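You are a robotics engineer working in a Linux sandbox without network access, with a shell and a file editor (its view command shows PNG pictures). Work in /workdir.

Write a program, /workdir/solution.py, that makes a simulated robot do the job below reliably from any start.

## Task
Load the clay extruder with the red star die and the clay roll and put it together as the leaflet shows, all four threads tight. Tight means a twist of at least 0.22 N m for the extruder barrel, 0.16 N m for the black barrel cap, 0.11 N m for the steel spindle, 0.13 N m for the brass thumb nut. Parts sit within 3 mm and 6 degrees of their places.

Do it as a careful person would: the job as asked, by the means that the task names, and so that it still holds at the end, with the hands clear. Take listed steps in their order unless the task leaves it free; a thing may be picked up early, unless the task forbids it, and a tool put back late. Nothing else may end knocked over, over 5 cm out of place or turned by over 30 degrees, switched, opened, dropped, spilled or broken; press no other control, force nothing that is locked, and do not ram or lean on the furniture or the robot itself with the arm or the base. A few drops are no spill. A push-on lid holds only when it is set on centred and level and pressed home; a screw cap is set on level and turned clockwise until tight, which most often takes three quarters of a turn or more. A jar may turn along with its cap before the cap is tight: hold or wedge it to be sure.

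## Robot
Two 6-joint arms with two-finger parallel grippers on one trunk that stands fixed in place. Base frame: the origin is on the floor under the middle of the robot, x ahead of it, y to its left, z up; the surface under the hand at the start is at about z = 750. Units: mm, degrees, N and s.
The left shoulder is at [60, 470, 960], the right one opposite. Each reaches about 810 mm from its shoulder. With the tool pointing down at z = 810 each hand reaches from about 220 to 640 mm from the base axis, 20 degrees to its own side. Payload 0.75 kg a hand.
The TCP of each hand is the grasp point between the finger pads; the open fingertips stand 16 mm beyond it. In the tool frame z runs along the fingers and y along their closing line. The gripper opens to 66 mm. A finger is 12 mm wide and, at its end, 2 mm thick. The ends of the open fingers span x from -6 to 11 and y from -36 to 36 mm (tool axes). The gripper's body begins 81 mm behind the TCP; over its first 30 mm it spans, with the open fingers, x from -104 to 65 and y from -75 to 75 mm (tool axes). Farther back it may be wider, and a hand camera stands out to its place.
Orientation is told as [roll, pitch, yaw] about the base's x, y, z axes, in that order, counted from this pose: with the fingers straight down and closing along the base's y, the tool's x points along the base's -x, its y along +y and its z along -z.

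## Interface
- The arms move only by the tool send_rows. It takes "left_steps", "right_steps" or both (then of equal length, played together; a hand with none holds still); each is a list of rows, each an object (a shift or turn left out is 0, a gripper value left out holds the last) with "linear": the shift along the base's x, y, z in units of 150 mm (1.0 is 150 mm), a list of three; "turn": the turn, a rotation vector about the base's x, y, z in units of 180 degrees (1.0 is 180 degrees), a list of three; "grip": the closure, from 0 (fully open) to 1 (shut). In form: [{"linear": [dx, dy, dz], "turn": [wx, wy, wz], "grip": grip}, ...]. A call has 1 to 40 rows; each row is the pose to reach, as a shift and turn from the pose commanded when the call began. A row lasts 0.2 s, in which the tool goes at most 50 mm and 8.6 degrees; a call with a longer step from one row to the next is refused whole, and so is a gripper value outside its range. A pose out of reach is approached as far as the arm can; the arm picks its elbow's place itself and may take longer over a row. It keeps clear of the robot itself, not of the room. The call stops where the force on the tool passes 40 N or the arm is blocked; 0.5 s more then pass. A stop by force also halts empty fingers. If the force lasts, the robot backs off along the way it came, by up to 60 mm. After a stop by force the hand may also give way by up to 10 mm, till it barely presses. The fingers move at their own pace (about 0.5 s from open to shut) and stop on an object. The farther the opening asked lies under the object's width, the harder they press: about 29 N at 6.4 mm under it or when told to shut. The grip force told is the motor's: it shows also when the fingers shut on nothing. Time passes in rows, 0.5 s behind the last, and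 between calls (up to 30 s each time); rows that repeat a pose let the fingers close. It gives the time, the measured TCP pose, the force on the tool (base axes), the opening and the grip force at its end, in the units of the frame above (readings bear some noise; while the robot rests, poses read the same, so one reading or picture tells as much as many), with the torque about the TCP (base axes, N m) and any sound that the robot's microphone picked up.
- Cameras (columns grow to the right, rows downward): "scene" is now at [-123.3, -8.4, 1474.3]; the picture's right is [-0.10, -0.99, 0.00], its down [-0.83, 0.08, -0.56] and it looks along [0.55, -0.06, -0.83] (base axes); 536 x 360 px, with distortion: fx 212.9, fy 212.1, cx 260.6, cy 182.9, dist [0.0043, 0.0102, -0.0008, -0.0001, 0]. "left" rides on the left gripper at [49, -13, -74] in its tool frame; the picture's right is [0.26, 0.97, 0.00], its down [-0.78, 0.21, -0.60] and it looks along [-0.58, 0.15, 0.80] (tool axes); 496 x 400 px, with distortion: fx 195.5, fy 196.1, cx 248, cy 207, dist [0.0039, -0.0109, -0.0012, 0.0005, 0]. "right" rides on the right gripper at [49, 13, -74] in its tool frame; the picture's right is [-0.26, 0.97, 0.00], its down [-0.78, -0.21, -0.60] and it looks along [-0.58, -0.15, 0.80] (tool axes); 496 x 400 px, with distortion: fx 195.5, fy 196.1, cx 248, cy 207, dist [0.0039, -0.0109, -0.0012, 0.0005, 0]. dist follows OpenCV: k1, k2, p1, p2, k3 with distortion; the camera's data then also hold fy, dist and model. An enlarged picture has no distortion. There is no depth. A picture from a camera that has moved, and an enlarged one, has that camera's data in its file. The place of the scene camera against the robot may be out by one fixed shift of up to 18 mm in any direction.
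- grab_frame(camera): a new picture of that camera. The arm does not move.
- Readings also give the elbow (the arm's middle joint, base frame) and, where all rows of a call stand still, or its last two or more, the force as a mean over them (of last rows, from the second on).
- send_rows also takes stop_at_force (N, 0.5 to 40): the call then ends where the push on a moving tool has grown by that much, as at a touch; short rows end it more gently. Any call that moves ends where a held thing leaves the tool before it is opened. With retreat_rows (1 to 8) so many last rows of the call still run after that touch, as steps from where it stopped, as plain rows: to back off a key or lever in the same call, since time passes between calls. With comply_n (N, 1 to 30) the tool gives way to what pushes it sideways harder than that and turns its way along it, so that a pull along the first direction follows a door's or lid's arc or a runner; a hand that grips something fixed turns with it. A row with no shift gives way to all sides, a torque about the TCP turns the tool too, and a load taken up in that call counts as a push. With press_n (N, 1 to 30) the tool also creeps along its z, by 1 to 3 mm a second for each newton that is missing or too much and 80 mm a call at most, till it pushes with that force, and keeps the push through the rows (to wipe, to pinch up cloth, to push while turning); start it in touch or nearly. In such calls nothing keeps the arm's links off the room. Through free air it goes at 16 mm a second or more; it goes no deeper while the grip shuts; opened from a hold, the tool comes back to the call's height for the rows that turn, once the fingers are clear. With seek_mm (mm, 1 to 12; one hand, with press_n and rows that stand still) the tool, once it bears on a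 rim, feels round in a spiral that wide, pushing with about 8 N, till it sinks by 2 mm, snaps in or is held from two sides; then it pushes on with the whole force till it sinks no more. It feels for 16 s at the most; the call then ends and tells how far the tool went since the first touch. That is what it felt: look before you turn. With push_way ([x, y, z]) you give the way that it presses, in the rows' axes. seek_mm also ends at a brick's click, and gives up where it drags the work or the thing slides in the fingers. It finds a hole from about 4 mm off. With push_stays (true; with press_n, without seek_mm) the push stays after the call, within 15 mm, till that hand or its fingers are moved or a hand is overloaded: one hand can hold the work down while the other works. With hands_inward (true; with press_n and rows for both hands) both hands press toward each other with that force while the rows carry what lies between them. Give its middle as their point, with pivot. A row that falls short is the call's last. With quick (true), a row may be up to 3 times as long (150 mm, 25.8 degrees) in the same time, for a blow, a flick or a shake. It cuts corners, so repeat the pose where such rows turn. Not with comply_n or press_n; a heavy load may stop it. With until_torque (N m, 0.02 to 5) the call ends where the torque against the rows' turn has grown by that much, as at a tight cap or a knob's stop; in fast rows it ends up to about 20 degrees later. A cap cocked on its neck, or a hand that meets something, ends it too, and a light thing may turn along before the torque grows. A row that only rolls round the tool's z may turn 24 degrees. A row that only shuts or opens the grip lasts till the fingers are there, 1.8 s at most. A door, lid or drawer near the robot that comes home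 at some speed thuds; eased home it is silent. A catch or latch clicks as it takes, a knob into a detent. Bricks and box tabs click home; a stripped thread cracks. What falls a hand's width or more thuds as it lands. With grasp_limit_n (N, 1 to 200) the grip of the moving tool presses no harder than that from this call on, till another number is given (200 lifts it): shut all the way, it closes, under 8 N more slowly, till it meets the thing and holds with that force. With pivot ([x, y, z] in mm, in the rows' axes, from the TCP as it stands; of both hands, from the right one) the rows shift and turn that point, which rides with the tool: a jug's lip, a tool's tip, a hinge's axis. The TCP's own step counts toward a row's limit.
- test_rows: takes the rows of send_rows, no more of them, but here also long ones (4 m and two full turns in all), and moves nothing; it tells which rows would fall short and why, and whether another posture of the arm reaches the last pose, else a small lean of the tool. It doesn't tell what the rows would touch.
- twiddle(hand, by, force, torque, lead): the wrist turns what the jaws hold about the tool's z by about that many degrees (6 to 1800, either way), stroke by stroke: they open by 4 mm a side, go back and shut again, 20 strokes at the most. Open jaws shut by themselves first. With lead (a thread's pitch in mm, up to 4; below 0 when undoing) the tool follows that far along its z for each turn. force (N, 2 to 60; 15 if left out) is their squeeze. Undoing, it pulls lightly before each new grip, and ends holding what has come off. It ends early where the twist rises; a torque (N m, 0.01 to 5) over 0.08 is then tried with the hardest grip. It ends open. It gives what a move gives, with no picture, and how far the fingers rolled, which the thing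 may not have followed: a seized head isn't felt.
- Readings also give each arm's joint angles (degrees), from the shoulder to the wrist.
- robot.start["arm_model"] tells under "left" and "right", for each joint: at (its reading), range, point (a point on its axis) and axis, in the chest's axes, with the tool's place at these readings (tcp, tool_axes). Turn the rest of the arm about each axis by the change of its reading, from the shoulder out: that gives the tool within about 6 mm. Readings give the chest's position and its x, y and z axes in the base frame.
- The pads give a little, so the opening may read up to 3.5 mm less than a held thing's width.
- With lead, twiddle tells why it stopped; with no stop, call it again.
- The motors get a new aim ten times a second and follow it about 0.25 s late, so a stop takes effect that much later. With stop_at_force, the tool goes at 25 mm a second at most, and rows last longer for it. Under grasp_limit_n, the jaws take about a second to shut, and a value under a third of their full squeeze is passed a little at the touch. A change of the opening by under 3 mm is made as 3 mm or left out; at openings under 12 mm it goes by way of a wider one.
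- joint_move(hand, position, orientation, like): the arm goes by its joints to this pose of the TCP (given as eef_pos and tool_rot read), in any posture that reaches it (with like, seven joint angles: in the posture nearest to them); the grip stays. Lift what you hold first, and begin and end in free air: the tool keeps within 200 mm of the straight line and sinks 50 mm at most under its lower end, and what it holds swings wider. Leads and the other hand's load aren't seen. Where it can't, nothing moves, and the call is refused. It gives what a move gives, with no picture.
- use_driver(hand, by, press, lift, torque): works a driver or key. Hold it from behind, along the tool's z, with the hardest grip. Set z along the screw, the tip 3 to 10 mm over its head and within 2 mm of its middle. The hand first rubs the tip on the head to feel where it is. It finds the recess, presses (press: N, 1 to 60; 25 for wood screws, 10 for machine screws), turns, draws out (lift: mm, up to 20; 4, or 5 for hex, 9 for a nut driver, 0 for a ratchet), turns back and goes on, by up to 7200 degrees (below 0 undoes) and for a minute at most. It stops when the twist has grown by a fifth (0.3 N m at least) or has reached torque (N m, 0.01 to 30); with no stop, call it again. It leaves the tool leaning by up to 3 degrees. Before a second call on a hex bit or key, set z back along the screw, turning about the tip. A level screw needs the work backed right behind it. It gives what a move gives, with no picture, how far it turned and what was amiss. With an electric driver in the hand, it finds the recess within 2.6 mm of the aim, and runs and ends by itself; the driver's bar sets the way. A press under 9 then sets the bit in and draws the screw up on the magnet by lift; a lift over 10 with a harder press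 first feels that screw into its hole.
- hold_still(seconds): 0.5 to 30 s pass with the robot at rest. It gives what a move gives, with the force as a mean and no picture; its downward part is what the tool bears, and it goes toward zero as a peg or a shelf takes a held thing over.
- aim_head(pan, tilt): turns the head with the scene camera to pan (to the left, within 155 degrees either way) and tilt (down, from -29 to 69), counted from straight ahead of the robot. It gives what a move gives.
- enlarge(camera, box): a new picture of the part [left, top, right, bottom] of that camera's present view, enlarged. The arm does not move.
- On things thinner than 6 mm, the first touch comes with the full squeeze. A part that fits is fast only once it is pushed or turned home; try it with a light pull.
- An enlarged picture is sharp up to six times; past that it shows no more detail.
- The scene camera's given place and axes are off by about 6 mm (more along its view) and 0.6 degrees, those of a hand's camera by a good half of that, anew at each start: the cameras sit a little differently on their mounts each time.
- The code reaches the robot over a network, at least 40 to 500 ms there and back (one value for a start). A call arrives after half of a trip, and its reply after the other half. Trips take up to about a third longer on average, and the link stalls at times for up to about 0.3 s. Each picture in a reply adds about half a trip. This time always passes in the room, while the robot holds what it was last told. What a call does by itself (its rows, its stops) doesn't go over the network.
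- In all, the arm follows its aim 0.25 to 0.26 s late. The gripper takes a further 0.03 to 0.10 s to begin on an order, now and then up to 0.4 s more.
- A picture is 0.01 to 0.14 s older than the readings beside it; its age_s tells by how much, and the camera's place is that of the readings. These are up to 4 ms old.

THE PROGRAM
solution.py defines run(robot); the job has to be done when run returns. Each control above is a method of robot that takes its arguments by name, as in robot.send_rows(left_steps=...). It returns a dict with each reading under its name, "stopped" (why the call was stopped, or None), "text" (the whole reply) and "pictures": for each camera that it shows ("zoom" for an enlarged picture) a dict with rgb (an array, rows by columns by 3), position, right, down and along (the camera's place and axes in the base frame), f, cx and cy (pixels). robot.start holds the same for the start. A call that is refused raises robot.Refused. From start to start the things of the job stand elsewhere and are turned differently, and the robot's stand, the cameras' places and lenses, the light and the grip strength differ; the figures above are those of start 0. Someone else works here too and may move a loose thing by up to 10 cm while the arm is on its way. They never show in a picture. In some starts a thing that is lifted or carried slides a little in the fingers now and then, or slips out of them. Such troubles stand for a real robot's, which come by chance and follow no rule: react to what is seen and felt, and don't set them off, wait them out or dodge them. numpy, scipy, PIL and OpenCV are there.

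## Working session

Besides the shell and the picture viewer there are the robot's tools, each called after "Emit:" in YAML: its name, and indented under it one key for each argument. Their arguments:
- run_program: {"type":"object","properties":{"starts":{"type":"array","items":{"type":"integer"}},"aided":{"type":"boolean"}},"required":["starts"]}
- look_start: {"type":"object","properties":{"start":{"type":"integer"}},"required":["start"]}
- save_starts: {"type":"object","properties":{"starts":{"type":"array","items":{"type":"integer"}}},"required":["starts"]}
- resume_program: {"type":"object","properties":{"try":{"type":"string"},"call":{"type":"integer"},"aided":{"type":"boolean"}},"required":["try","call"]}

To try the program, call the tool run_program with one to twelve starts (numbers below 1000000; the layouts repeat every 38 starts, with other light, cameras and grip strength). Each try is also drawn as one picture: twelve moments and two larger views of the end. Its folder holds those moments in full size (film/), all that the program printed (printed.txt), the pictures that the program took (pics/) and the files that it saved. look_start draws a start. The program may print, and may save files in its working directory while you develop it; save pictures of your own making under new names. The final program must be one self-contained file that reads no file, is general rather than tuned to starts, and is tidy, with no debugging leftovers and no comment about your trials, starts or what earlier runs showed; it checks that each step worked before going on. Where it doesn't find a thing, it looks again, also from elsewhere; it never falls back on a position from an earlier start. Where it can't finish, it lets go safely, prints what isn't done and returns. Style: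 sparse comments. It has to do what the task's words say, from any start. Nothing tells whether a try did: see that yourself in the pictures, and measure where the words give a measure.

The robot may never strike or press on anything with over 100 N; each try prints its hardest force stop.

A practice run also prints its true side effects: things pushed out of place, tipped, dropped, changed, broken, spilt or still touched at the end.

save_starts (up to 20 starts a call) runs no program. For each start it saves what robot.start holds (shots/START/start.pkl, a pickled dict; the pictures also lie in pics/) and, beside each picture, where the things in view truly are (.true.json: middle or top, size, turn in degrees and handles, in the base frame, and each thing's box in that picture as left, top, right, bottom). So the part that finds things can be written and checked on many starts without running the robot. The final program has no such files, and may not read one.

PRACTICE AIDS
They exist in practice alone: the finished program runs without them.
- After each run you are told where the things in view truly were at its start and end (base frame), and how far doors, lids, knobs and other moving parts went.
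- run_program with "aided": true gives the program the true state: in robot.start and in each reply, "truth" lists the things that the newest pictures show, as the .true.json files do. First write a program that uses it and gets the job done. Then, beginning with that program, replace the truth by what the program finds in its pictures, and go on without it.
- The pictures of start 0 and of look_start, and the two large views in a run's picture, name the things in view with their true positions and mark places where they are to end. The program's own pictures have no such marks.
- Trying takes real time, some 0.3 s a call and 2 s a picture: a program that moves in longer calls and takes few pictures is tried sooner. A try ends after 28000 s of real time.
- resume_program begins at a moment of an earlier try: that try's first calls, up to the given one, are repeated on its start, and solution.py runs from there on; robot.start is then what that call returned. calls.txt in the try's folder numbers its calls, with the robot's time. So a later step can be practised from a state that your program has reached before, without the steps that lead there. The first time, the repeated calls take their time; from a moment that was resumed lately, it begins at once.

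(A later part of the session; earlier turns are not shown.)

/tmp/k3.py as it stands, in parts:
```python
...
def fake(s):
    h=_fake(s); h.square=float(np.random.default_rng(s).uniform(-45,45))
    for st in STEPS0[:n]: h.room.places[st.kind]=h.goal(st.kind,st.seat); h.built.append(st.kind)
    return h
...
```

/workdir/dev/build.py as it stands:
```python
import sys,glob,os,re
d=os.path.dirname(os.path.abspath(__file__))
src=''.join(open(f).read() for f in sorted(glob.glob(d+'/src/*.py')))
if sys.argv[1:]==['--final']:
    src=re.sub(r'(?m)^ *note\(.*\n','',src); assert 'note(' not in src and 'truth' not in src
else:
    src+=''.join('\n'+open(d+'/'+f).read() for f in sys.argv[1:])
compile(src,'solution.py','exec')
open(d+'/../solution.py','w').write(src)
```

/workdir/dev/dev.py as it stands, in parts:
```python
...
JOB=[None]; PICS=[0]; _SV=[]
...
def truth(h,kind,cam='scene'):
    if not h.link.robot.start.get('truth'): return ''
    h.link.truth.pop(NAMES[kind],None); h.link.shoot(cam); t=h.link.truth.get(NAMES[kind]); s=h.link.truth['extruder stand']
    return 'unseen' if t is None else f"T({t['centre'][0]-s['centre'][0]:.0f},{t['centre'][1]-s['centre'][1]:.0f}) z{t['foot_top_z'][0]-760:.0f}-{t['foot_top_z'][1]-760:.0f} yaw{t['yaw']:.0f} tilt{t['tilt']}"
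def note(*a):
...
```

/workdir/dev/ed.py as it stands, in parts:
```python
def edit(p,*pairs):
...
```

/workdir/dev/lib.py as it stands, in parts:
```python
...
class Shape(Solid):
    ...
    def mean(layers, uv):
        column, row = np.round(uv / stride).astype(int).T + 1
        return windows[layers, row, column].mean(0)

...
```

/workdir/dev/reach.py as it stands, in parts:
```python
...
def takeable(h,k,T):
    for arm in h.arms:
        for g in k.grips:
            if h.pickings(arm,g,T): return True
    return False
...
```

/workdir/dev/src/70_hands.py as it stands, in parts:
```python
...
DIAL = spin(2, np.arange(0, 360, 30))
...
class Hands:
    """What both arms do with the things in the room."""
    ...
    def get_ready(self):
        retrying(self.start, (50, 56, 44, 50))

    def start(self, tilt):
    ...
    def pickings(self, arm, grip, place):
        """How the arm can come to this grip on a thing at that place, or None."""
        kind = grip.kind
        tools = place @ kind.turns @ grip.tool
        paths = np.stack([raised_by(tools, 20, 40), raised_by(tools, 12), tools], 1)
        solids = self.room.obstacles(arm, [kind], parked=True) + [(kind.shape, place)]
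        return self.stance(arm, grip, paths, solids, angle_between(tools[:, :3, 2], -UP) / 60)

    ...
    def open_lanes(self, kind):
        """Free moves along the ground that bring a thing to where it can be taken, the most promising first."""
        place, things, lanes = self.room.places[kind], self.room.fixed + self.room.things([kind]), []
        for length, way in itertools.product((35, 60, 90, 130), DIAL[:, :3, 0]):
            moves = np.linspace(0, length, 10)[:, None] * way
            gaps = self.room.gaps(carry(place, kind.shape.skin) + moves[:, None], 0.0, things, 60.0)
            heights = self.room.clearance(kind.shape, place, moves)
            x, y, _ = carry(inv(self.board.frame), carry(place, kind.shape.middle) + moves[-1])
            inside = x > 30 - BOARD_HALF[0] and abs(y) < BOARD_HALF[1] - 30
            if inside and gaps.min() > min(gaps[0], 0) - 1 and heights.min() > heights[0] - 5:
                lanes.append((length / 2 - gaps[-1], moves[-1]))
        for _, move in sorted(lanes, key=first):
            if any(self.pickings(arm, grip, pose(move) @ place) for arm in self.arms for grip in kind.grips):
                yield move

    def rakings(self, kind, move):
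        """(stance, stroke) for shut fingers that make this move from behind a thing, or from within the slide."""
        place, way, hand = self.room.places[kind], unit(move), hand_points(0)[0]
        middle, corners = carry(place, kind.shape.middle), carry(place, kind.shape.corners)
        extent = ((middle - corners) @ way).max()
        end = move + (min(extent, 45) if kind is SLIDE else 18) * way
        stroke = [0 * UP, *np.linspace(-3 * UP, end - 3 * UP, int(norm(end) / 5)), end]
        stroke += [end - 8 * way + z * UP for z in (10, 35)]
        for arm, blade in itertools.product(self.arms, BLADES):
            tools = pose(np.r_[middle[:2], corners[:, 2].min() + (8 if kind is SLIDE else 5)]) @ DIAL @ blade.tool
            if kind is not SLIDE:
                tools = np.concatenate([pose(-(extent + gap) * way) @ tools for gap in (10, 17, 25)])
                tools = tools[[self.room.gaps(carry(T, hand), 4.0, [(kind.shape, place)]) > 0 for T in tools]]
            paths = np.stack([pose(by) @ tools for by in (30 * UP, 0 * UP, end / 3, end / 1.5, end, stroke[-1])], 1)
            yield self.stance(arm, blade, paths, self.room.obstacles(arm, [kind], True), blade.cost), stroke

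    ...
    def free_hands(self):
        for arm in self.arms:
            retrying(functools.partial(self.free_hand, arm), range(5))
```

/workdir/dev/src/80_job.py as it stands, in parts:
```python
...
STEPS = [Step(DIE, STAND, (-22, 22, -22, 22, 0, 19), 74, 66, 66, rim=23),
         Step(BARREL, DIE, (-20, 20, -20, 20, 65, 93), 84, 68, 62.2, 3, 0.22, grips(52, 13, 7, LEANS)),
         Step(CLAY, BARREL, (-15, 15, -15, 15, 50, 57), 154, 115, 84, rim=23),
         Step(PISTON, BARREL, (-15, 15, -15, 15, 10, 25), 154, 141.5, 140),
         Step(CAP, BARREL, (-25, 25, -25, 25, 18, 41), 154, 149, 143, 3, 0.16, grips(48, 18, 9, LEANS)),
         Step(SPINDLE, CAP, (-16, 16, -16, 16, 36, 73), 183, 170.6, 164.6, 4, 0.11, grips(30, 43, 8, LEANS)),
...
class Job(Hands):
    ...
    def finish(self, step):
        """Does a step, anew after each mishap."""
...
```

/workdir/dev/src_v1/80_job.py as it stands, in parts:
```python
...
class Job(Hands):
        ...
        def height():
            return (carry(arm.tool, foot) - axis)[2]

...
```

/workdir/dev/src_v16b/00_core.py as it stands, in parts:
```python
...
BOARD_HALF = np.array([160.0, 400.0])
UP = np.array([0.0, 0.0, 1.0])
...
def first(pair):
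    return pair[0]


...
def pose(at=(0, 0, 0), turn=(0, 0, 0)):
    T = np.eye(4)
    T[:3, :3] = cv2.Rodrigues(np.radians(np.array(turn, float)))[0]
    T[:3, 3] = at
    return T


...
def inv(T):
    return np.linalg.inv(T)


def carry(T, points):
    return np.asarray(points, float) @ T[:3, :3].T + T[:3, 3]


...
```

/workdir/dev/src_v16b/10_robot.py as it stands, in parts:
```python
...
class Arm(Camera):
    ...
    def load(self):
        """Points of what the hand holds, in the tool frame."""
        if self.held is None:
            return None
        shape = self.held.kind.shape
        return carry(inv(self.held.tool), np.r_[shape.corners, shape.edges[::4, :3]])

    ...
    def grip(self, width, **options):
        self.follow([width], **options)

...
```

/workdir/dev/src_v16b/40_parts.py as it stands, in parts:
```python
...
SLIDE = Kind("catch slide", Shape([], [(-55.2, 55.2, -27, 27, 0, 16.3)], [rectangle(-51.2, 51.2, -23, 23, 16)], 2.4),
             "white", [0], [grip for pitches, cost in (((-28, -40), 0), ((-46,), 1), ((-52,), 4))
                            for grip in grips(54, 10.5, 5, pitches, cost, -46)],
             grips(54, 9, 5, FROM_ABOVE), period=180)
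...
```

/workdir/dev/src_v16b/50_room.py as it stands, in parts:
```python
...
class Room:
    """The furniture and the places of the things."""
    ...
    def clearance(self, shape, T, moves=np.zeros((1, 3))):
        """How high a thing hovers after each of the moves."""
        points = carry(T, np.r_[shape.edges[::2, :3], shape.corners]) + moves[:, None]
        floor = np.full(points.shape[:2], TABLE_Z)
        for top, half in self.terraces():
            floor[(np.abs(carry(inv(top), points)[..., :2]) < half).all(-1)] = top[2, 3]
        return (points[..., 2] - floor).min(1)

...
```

```bash
cd /workdir/runs; for d in 073_*; do echo $d; grep -i "shove\|FAILED\|stopped\|STRAND\|GOT\|DONE\|TROUBLE\|plan" $d/log.txt | cut -c1-150; done
```

```text
073_start39
94|134 STRAND catch slide 150 150 90
123|184 STRANDED T(91,156) z0-16 yaw8 tilt0 [151. 156.   8.]
131|184 plan catch slide 13.16 3.78 left -40 [-51.84   0.    22.91] None
195|268 DONE T(-15,-1) z12-28 yaw90 tilt0
203|268 STRAND handle bar 150 -150 50
234|325 STRANDED T(93,-150) z0-12 yaw90 tilt0 [ 153. -150.    6.]
242|325 plan handle bar inf 10.88 None
243|325 shove handle bar right -40 6.08 [-26.5 -45.9   0. ] [ 0.56  0.32 -0.77] [-0.5   0.87  0.  ]
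250|343 SHOVED handle bar T(93,-150) z0-12 yaw90 tilt0 -> T(74,-183) z0-12 yaw91 tilt0
258|343 plan handle bar 18.35 10.88 right -40 [-37.84   0.    19.41] None
274|369 GOT handle bar
300|396 NOSTRAND thumb nut
073_start41
94|128 STRAND catch slide 150 -165 50
135|185 STRANDED T(91,-165) z0-16 yaw178 tilt0 [ 151. -165.    8.]
143|185 plan catch slide 22.7 4.26 right -40 [-51.84   0.    22.91] [ 307.   -110.16  782.91]
   # 155 send_rows stopped: stopped in row 6 (right hand): the held thing left the tool; the commanded pose is now the measured one
155|204 TROUBLE the right arm: stopped in row 6 (right hand): the held thing left the tool; the commanded pose is now the measured one
176|213 plan catch slide 20.25 4.26 right -40 [-51.84   0.    22.91] [ 307.   -110.16  782.91]
   # 194 joint_move stopped: stopped (right hand): the held thing left the tool; the commanded pose is now the measured one
194|244 TROUBLE the right arm: stopped (right hand): the held thing left the tool; the commanded pose is now the measured one
215|252 plan catch slide inf 4.26 None
216|252 TROUBLE neither hand can take the catch slide
232|252 plan catch slide inf 4.26 None
233|252 TROUBLE neither hand can take the catch slide
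249|252 plan catch slide inf 4.26 None
250|252 TROUBLE neither hand can take the catch slide
266|252 plan catch slide inf 4.26 None
267|252 TROUBLE neither hand can take the catch slide
283|252 plan catch slide inf 4.26 None
284|252 TROUBLE neither hand can take the catch slide
300|252 plan catch slide inf 4.26 None
301|252 TROUBLE neither hand can take the catch slide
317|252 plan catch slide inf 4.26 None
318|252 TROUBLE neither hand can take the catch slide
318|252 FAILED catch slide neither hand can take the catch slide
326|252 STRAND handle bar 150 -165 90
355|354 STRANDED T(90,-175) z0-12 yaw-115 tilt0 [ 150. -175.    6.]
363|354 plan handle bar 16.0 2.72 right 28 [ 6.2   0.   18.65] [310.1  -81.63 778.65]
401|398 plan handle bar 4.89 2.72 left -15 [-2.22  0.   19.29] None
418|419 GOT handle bar
440|441 NOSTRAND thumb nut
073_start44
94|119 NOSTRAND catch slide
102|119 NOSTRAND handle bar
110|119 NOSTRAND thumb nut
073_start46
94|129 NOSTRAND catch slide
102|129 STRAND handle bar 150 -180 50
146|206 STRANDED T(87,-189) z0-12 yaw-113 tilt0 [ 147. -189.    6.]
154|206 plan handle bar 18.77 4.68 right 34 [ 7.31  0.   18.12] [414.31 -36.02 778.12]
201|262 plan handle bar 6.89 4.68 left 34 [ 7.31  0.   18.12] None
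214|284 GOT handle bar
236|307 NOSTRAND thumb nut
073_start47
94|137 NOSTRAND catch slide
102|137 NOSTRAND handle bar
110|137 NOSTRAND thumb nut
073_start54
94|131 STRAND catch slide 140 -180 90
126|190 STRANDED T(82,-185) z0-16 yaw-6 tilt0 [ 142. -185.    8.]
134|190 plan catch slide inf 4.65 None
135|190 shove catch slide right -40 3.46 [-67.33   0.     0.  ] [ 0.56  0.32 -0.77] [-0.5   0.87  0.  ]
143|213 SHOVED catch slide T(82,-185) z0-16 yaw-6 tilt0 -> T(15,-183) z0-16 yaw-6 tilt0
151|213 plan catch slide 17.73 4.65 right -28 [-50.13   0.    23.25] [413.42  42.88 783.25]
189|258 plan catch slide 6.86 4.65 left -40 [-51.84   0.    22.91] None
255|340 DONE T(-14,-1) z12-28 yaw90 tilt0
263|340 STRAND handle bar 140 -210 90
297|419 STRANDED T(63,-225) z0-12 yaw21 tilt0 [ 123. -225.    6.]
305|419 plan handle bar 28.87 14.12 right 28 [ 6.2   0.   18.65] [458.59  11.74 778.65]
341|463 plan handle bar 17.51 14.12 left -52 [-39.46   0.    18.24] None
354|485 GOT handle bar
377|509 NOSTRAND thumb nut
```

```bash
cd /workdir/runs/073_start41; sed -n '/^194|/,/^232|/p' log.txt | cut -c1-220 | grep -v settle; ls v*survey* | tr '\n' ' '; ls pics | grep png | sort -n | awk -F_ '$1>225 && $1<275' | tr '\n' ' '
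```

```text
194|244 TROUBLE the right arm: stopped (right hand): the held thing left the tool; the commanded pose is now the measured one
survey sta0.76 die1.25 die1.25 rol1.23 die1.19 nut1.16 pis1.08 bar1.06 spi1.00 bar0.92 cap0.89 sli0.69[4] sta0.76 die1.25 die1.25 rol1.23 die1.19 nut1.16 sli1.07[4] pis1.06 bar1.06 spi0.99 bar0.92 cap0.88
215|252 plan catch slide inf 4.26 None
216|252 TROUBLE neither hand can take the catch slide
survey sta0.76 die1.25 rol1.23 die1.23 die1.19 nut1.16 bar1.10 pis1.06 spi0.99 sli0.98 bar0.91 cap0.89 sta0.77 die1.25 die1.25 rol1.23 die1.19 nut1.17 bar1.14 pis1.05 spi1.00 sli0.93 bar0.91 cap0.89
232|252 plan catch slide inf 4.26 None
v000_survey.jpg v001_survey.jpg v009_survey.jpg v011_survey.jpg v012_survey.jpg v016_survey.jpg v017_survey.jpg v018_survey.jpg v019_survey.jpg v020_survey.jpg v021_survey.jpg v022_survey.jpg v023_survey.jpg v024_survey.jpg v025_survey.jpg v026_survey.jpg v027_survey.jpg v028_survey.jpg v029_survey.jpg v030_survey.jpg v034_survey.jpg v038_survey.jpg v043_survey.jpg 230_zoom.png 231_zoom.png 232_zoom.png 233_zoom.png 234_zoom.png 235_zoom.png 236_zoom.png 237_zoom.png 238_zoom.png 239_zoom.png 240_zoom.png 242_zoom.png 243_zoom.png 244_zoom.png 245_zoom.png 246_zoom.png 247_scene.png 248_zoom.png 249_zoom.png 250_zoom.png 251_zoom.png 252_zoom.png 253_zoom.png 254_zoom.png 255_zoom.png 256_zoom.png 257_zoom.png 258_zoom.png 259_zoom.png 260_zoom.png 261_zoom.png 262_zoom.png 263_zoom.png 264_scene.png 265_zoom.png 266_zoom.png 267_zoom.png 268_zoom.png 269_zoom.png 270_zoom.png 271_zoom.png 272_zoom.png 273_zoom.png 274_zoom.png 
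```

View /workdir/runs/073_start41/film/11_442s.png

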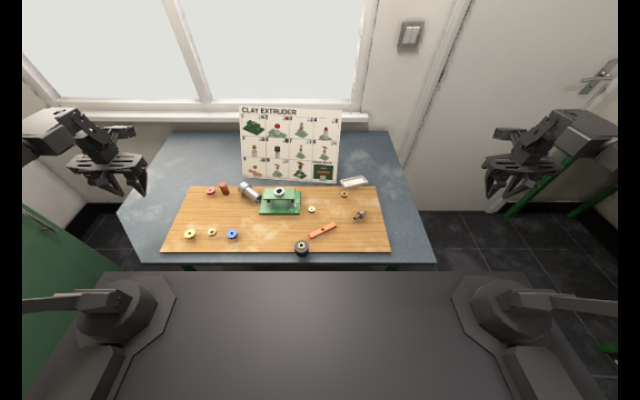

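```bash
cd /workdir/dev; cat > /tmp/dbg.py <<'E'
exec(open('/workdir/dev/reach.py').read().split("if __name__=='__main__'")[0])
h=fake(3)
for n in (17,18,19,25):
    v,wood,F,fixed,places,built,tr=load(f'/workdir/runs/073_start41/s{n:03d}.pkl')
    h.board.frame=F; h.room=Room(F,h.arms); h.room.fixed=fixed; h.room.places=dict(places)
    P=places[SLIDE]; L=inv(F)@P
    print(n,L[:3,3].round(),L[:3,2].round(2),L[:3,0].round(2),'clear',h.room.clearance(SLIDE.shape,P),tr['white catch slide'])
    print('takeable',takeable(h,SLIDE,P),[m.round() for m in h.open_lanes(SLIDE)])
    print([ (inv(F)@T)[:3,3].round() for s,T in fixed])
E
python3 /tmp/dbg.py
```

```text
17 [ 181. -310.   -3.] [0.17 0.02 0.99] [-0.3   0.95  0.03] clear [0.02] {'name': 'white catch slide', 'centre': [618.0, -179.0, 765.0], 'size': [54.0, 110.0, 16.0], 'yaw': -160.0, 'tilt': 10, 'foot_top_z': [750.0, 780.0]}
takeable False []
[array([ 100., -260.,    0.]), array([213., -16., -10.])]
18 [ 181. -309.   -3.] [0.14 0.   0.99] [-0.29  0.96  0.04] clear [-0.15] {'name': 'white catch slide', 'centre': [618.0, -179.0, 765.0], 'size': [54.0, 110.0, 16.0], 'yaw': -160.0, 'tilt': 10, 'foot_top_z': [750.0, 780.0]}
takeable False []
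[array([ 100., -260.,    0.]), array([213., -16., -10.])]
19 [ 177. -309.   -1.] [ 0.2  -0.01  0.98] [-0.31  0.95  0.07] clear [-0.13] {'name': 'white catch slide', 'centre': [618.0, -179.0, 765.0], 'size': [54.0, 110.0, 16.0], 'yaw': -160.0, 'tilt': 10, 'foot_top_z': [750.0, 780.0]}
takeable False []
[array([ 100., -260.,    0.]), array([213., -16., -10.])]
25 [ 177. -309.   -3.] [0.18 0.02 0.98] [-0.32  0.95  0.04] clear [0.09] {'name': 'white catch slide', 'centre': [618.0, -179.0, 765.0], 'size': [54.0, 110.0, 16.0], 'yaw': -160.0, 'tilt': 10, 'foot_top_z': [750.0, 780.0]}
takeable False []
[array([ 100., -260.,    0.]), array([213., -16., -10.])]
```

```bash
cd /workdir/dev; python3 - <<'E'
from ed import edit
edit('70_hands.py',
(('''        """Free moves along the ground''','''    def rakings'''),'''        """Free moves that bring a thing to where it can be taken, best first. One tipped on an edge can climb it."""
        place, things, lanes = self.room.places[kind], self.room.fixed + self.room.things([kind]), []
        climb = 14 if 0.9 < place[2, 2] < 0.997 else 5
        for length, way in itertools.product((35, 60, 90, 130), DIAL[:, :3, 0]):
            moves = np.linspace(0, length, 10)[:, None] * way
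            gaps = self.room.gaps(carry(place, kind.shape.skin) + moves[:, None], 0.0, things, 60.0)
            heights = self.room.clearance(kind.shape, place, moves)
            x, y, _ = carry(inv(self.board.frame), carry(place, kind.shape.middle) + moves[-1])
            inside = x > 30 - BOARD_HALF[0] and abs(y) < BOARD_HALF[1] - 30
            if inside and gaps.min() > min(gaps[0], 0) - 1 and heights.min() > heights[0] - climb:
                lanes.append((length / 2 - gaps[-1], moves[-1], pose(moves[-1] - heights[-1] * UP) @ place))
        for _, move, end in sorted(lanes, key=first):
            if any(self.pickings(arm, grip, end) for arm in self.arms for grip in kind.grips):
                yield move

'''),
('''            tools = pose(np.r_[middle[:2], corners[:, 2].min() + (8 if kind is SLIDE else 5)]) @ DIAL @ blade.tool
            if kind is not SLIDE:
                tools = np.concatenate([pose(-(extent + gap) * way) @ tools for gap in (10, 17, 25)])
''','''            tools = pose(middle) @ DIAL @ blade.tool
            if kind is not SLIDE:
                tools = np.concatenate([pose(low - (extent + gap) * way) @ tools for gap in (10, 17, 25)])
'''),
('''        extent = ((middle - corners) @ way).max()
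''','''        extent, low = ((middle - corners) @ way).max(), (corners[:, 2].min() + 5 - middle[2]) * UP
'''))
E
cat >> /tmp/dbg.py <<'E'
    for m in h.open_lanes(SLIDE):
        w=[x for x in h.rakings(SLIDE,m) if x[0]]
        if w: s=min(w,key=lambda w:w[0].cost)[0]; print(m.round(),s.arm.name,s.grip.pitch,s.cost,s.tools[1][:3,2].round(2)); break
E
python3 /tmp/dbg.py | cut -c1-250 | grep -v "^\[array"; grep -n "^194|\|^216|" ../runs/073_start41/log.txt | cut -c1-50; sed -n 190,200p ../runs/073_start41/calls.txt
```

```text
17 [ 181. -310.   -3.] [0.17 0.02 0.99] [-0.3   0.95  0.03] clear [0.02] {'name': 'white catch slide', 'centre': [618.0, -179.0, 765.0], 'size': [54.0, 110.0, 16.0], 'yaw': -160.0, 'tilt': 10, 'foot_top_z': [750.0, 780.0]}
takeable False [array([-52., -30.,   0.]), array([-78., -45.,   0.])]
[-52. -30.   0.] right -15 1.6905023663036052 [ 0.26  0.   -0.97]
18 [ 181. -309.   -3.] [0.14 0.   0.99] [-0.29  0.96  0.04] clear [-0.15] {'name': 'white catch slide', 'centre': [618.0, -179.0, 765.0], 'size': [54.0, 110.0, 16.0], 'yaw': -160.0, 'tilt': 10, 'foot_top_z': [750.0, 780.0]}
takeable False [array([-52., -30.,   0.]), array([-78., -45.,   0.])]
[-52. -30.   0.] right -15 1.6931399713567843 [ 0.26  0.   -0.97]
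19 [ 177. -309.   -1.] [ 0.2  -0.01  0.98] [-0.31  0.95  0.07] clear [-0.13] {'name': 'white catch slide', 'centre': [618.0, -179.0, 765.0], 'size': [54.0, 110.0, 16.0], 'yaw': -160.0, 'tilt': 10, 'foot_top_z': [750.0, 780.0]}
takeable False [array([-78., -45.,   0.])]
[-78. -45.   0.] right -15 1.691434314232236 [ 0.26  0.   -0.97]
25 [ 177. -309.   -3.] [0.18 0.02 0.98] [-0.32  0.95  0.04] clear [0.09] {'name': 'white catch slide', 'centre': [618.0, -179.0, 765.0], 'size': [54.0, 110.0, 16.0], 'yaw': -160.0, 'tilt': 10, 'foot_top_z': [750.0, 780.0]}
takeable False [array([-52., -30.,   0.]), array([-78., -45.,   0.])]
[-52. -30.   0.] right -15 1.6741826880157284 [ 0.26  0.   -0.97]
68:194|244 TROUBLE the right arm: stopped (right h
71:216|252 TROUBLE neither hand can take the catch
190 238.5 s hold_still
191 238.6 s enlarge
192 239.9 s hold_still
193 240.0 s enlarge
194 243.6 s joint_move
195 244.7 s hold_still
196 245.7 s send_rows
197 247.3 s send_rows
198 249.8 s send_rows
199 251.9 s joint_move
200 252.0 s enlarge
```

```bash
cd /workdir/dev; cat > t25.py <<'E'
_shove=Hands.shove
def _sh(self,kind):
    b=truth(self,kind); _shove(self,kind); note('SHOVED',kind,b,'->',truth(self,kind))
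Hands.shove=_sh
def run(robot):
    robot.start['pictures']={c:robot.grab_frame(camera=c)['pictures'][c] for c in ('scene','left','right')}
    robot.start['truth']=list(load('/workdir/runs/073_start41/s017.pkl')[-1].values())
    h=JOB[0]=Job(robot); h.get_ready()
    try: h.finish(STEPS[-1])
    except Trouble as t: note('FAILED',t)
    h.free_hands(); note('END',truth(h,SLIDE))
E
python3 build.py hooks.py dev.py t25.py
```

```text
(no output)
```

Emit:
resume_program:
  try: "073_start41"
  call: 199
  aided: true

```text
start 41: the program ran to its end; ended at 512 s after 220 calls; force stops 0; side effects: none; picture: runs/074_start41/film.png
truly, at the start (base frame, mm): extruder stand middle [500.0, 130.0, 797.0], turned -90.0 degrees; red star die middle [559.0, 427.0, 769.0], turned -148.0 degrees; red clay roll middle [554.0, 364.0, 788.0], turned -116.0 degrees; brass piston middle [356.0, 366.0, 772.0], turned -43.0 degrees; orange handle bar middle [491.0, -115.0, 766.0], turned -93.0 degrees; white catch slide middle [361.0, 194.0, 768.0], turned 153.0 degrees; extruder barrel middle [537.0, 256.0, 783.0], turned -128.0 degrees; black barrel cap middle [284.0, 39.0, 780.0], turned -122.0 degrees; steel spindle middle [424.0, -179.0, 775.0], turned 121.0 degrees; brass thumb nut middle [461.0, 5.0, 766.0], turned 81.0 degrees; extruder ware board middle [440.0, 130.0, 763.0], turned -90.0 degrees; yellow square die middle [345.0, 440.0, 769.0], turned -90.0 degrees; blue round die middle [345.0, 290.0, 769.0], turned -90.0 degrees
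truly, at the end (base frame, mm): extruder stand middle [501.0, 130.0, 797.0], turned -90.0 degrees; red star die middle [559.0, 427.0, 769.0], turned -148.0 degrees; red clay roll middle [554.0, 364.0, 788.0], turned -116.0 degrees; brass piston middle [356.0, 366.0, 772.0], turned -43.0 degrees; orange handle bar middle [491.0, -115.0, 766.0], turned -93.0 degrees; white catch slide middle [486.0, 130.0, 780.0], turned -91.0 degrees; extruder barrel middle [538.0, 255.0, 783.0], turned -114.0 degrees; black barrel cap middle [284.0, 39.0, 780.0], turned -122.0 degrees; steel spindle middle [427.0, -177.0, 775.0], turned 34.0 degrees; brass thumb nut middle [461.0, 5.0, 766.0], turned 81.0 degrees; yellow square die middle [345.0, 440.0, 769.0], turned -90.0 degrees; blue round die middle [345.0, 290.0, 769.0], turned -90.0 degrees
```

```bash
cd /workdir/runs; for d in 074_*; do echo $d; grep -i "shove\|FAILED\|stopped\|STRAND\|GOT\|END\|TROUBLE\|plan" $d/log.txt | cut -c1-170; done
```

```text
074_start41
94|375 plan catch slide inf 4.26 None
95|375 shove catch slide right -15 1.5 [-86.27 -49.81   0.  ] [ 0.22  0.13 -0.97] [-0.5   0.87  0.  ]
102|392 SHOVED catch slide T(118,-309) z-10-20 yaw-160 tilt10 -> T(36,-359) z0-16 yaw173 tilt0
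110|392 plan catch slide 11.89 4.26 right 0 [-0.  0. 20.] [307. -87. 780.]
142|427 plan catch slide 6.17 4.26 left -28 [-50.13   0.    23.25] None
217|508 END T(-15,0) z12-28 yaw-91 tilt0
```

```bash
cd /workdir/dev; python3 build.py --final; cp -r src src_v17; cp ../solution.py final_v17.py; diff final_v16.py final_v17.py; awk 'length>120' ../solution.py | wc -l; python3 -m pyflakes ../solution.py 2>&1 | head; cat ../runs/068_*/printed.txt ../runs/069_*/printed.txt | sort | uniq -c | sort -rn | cut -c1-150
```

```text
1428a1429,1430
> DIAL = spin(2, np.arange(0, 360, 30))
> SCRAPE = (0, 0), (0, -3), (0, -6), *((x, -6) for x in range(0, 25, 2)), (24, -6), (19, 5), (14, 20), (14, 35)
1765,1767c1767,1801
<     def scrape_clear(self, kind):
<         """Draws a thing away from an edge under which it lies too close for a finger."""
<         corners, ways = carry(self.room.places[kind], kind.shape.corners), []
---
>     def open_lanes(self, kind):
>         """Free moves that bring a thing to where it can be taken, best first. One tipped on an edge can climb it."""
>         place, things, lanes = self.room.places[kind], self.room.fixed + self.room.things([kind]), []
>         climb = 14 if 0.9 < place[2, 2] < 0.997 else 5
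>         for length, way in itertools.product((35, 60, 90, 130), DIAL[:, :3, 0]):
>             moves = np.linspace(0, length, 10)[:, None] * way
>             gaps = self.room.gaps(carry(place, kind.shape.skin) + moves[:, None], 0.0, things, 60.0)
>             heights = self.room.clearance(kind.shape, place, moves)
>             x, y, _ = carry(inv(self.board.frame), carry(place, kind.shape.middle) + moves[-1])
>             inside = x > 30 - BOARD_HALF[0] and abs(y) < BOARD_HALF[1] - 30
>             if inside and gaps.min() > min(gaps[0], 0) - 1 and heights.min() > heights[0] - climb:
>                 lanes.append((length / 2 - gaps[-1], moves[-1], pose(moves[-1] - heights[-1] * UP) @ place))
>         for _, move, end in sorted(lanes, key=first):
>             if any(self.pickings(arm, grip, end) for arm in self.arms for grip in kind.grips):
>                 yield move
> 
>     def rakings(self, kind, move):
>         """(stance, stroke) for shut fingers that make this move from behind a thing, or from within the slide."""
>         place, way, hand = self.room.places[kind], unit(move), hand_points(0)[0]
>         middle, corners = carry(place, kind.shape.middle), carry(place, kind.shape.corners)
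>         extent, low = ((middle - corners) @ way).max(), (corners[:, 2].min() + 5 - middle[2]) * UP
>         end = move + (min(extent, 45) if kind is SLIDE else 18) * way
>         stroke = [0 * UP, *np.linspace(-3 * UP, end - 3 * UP, int(norm(end) / 5)), end]
>         stroke += [end - 8 * way + z * UP for z in (10, 35)]
>         for arm, blade in itertools.product(self.arms, BLADES):
>             tools = pose(middle) @ DIAL @ blade.tool
>             if kind is not SLIDE:
>                 tools = np.concatenate([pose(low - (extent + gap) * way) @ tools for gap in (10, 17, 25)])
>                 tools = tools[[self.room.gaps(carry(T, hand), 4.0, [(kind.shape, place)]) > 0 for T in tools]]
>             paths = np.stack([pose(by) @ tools for by in (30 * UP, 0 * UP, end / 3, end / 1.5, end, stroke[-1])], 1)
>             yield self.stance(arm, blade, paths, self.room.obstacles(arm, [kind], True), blade.cost), stroke
> 
>     def scrapings(self, kind):
>         """(stance, stroke) for shut fingers that slide off an edge behind a thing lying close under it."""
>         corners = carry(self.room.places[kind], kind.shape.corners)
1769,1774c1803,1818
<         beyond = np.zeros(1) if edge is None else carry(inv(edge), corners)[:, 0]
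<         for arm, blade in itertools.product(self.arms, BLADES if beyond.min() < 11 and beyond.mean() > 0 else ()):
<             paths = [[edge @ shift(x, 0, z) @ turn @ blade.tool for x, z in ((-14, 30), (-14, 2), (10, 2))]
<                      for turn in spin(2, np.arange(0, 360, 30))]
<             ways.append(self.stance(arm, blade, np.array(paths), self.room.obstacles(arm, [kind], True), blade.cost))
<         if not any(ways):
---
>         beyond, _, height = (np.zeros((1, 3)) if edge is None else carry(inv(edge), corners)).T
>         if beyond.min() < 11 and beyond.mean() > 0 and np.ptp(beyond) < 32 and height.min() < -5:
>             stroke = [x * edge[:3, 0] + z * UP for x, z in SCRAPE]
>             spots = np.array([edge @ shift(x, 0, z) for x, z in ((-14, 30), (-14, 2), (10, 2))])
>             for arm, blade in itertools.product(self.arms, BLADES):
>                 paths = spots @ DIAL[:, None] @ blade.tool
>                 yield self.stance(arm, blade, paths, self.room.obstacles(arm, [kind], True), blade.cost), stroke
> 
>     def shove(self, kind):
>         """Pushes a thing that no grip can take into the open."""
>         rakings = (self.rakings(kind, move) for move in self.open_lanes(kind))
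>         for ways in itertools.chain(rakings, [self.scrapings(kind)]):
>             ways = [(stance.cost, stance, stroke) for stance, stroke in ways if stance]
>             if ways:
>                 break
>         else:
1776c1820
<         stance = min(filter(None, ways), key=lambda way: way.cost)
---
>         _, stance, stroke = min(ways, key=first)
1782,1784c1826
<         stroke = [(0, 0), (0, -3), (0, -6), *((x, -6) for x in range(0, 25, 2)), (24, -6), (19, 5), (14, 20), (14, 35)]
<         arm.trace([nudged(tool, x * edge[:3, 0] + z * UP) for x, z in stroke])
<         arm.grip(Arm.OPEN)
---
>         arm.trace([nudged(tool, move) for move in stroke])
1785a1828,1829
>         self.park(arm)
>         arm.grip(Arm.OPEN)
2148c2192
<                 self.scrape_clear(kind)
---
>                 self.shove(kind)
0
python3.13: No module named pyflakes
     23 The extruder is loaded and put together.
      9 Setback: neither hand can take the catch slide.
      4 Setback: the left arm: stopped in row 8 (left hand): the held thing left the tool; the commanded pose is now the measured one.
      2 Setback: the spindle is not where it was.
      2 Setback: the spindle cannot be put in place as it is held.
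      2 Setback: the right arm: stopped in row 6 (right hand): the held thing left the tool; the commanded pose is now the measured one.
      2 Setback: the red star die is not where it was.
      2 Setback: the left arm: stopped (left hand): the held thing left the tool; the commanded pose is now the measured one.
      2 Setback: the handle bar cannot be put in place as it is held.
      2 Setback: the catch slide is not seated.
      2 Setback: the barrel cap is not where it was.
      1 Stopped, because neither hand can take the catch slide. Not done: catch slide.
      1 Setback: the spindle does not go in.
      1 Setback: the right arm: stopped in row 7 (right hand): the held thing left the tool; the commanded pose is now the measured one.
      1 Setback: the right arm: stopped in row 5 (right hand): the held thing left the tool; the commanded pose is now the measured one.
      1 Setback: the right arm: stopped (right hand): the held thing left the tool; the commanded pose is now the measured one.
      1 Setback: the piston is not where it was.
      1 Setback: the left arm: stopped in row 6 (left hand): the held thing left the tool; the commanded pose is now the measured one.
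      1 Setback: the left arm: stopped in row 5 (left hand): the held thing left the tool; the commanded pose is now the measured one.
      1 Setback: the handle bar is not where it was.
      1 Setback: the fingers missed the handle bar.
      1 Setback: the fingers missed the catch slide.
      1 Setback: the barrel is not between the fingers.
      1 Setback: that is the thumb nut, not the piston.
```

```bash
cd /workdir/dev; python3 - <<'E'
from ed import edit
edit('70_hands.py',
('if beyond.min() < 11 and beyond.mean() > 0 and np.ptp(beyond) < 32 and height.min() < -5:','if beyond.min() < 11 and beyond.mean() > 0 and height.min() < -5 and np.ptp(kind.shape.corners[:, 1]) < 32:'),
('slide off an edge behind a thing lying close under it','slide off an edge behind a narrow thing lying close under it'))
E
python3 build.py --final; rm -r src_v17; cp -r src src_v17; cp ../solution.py final_v17.py; awk 'length>120' ../solution.py | wc -l; md5sum ../solution.py
```

```text
0
420bcd11f5763b7d2c3f386ea2022197  ../solution.py
```

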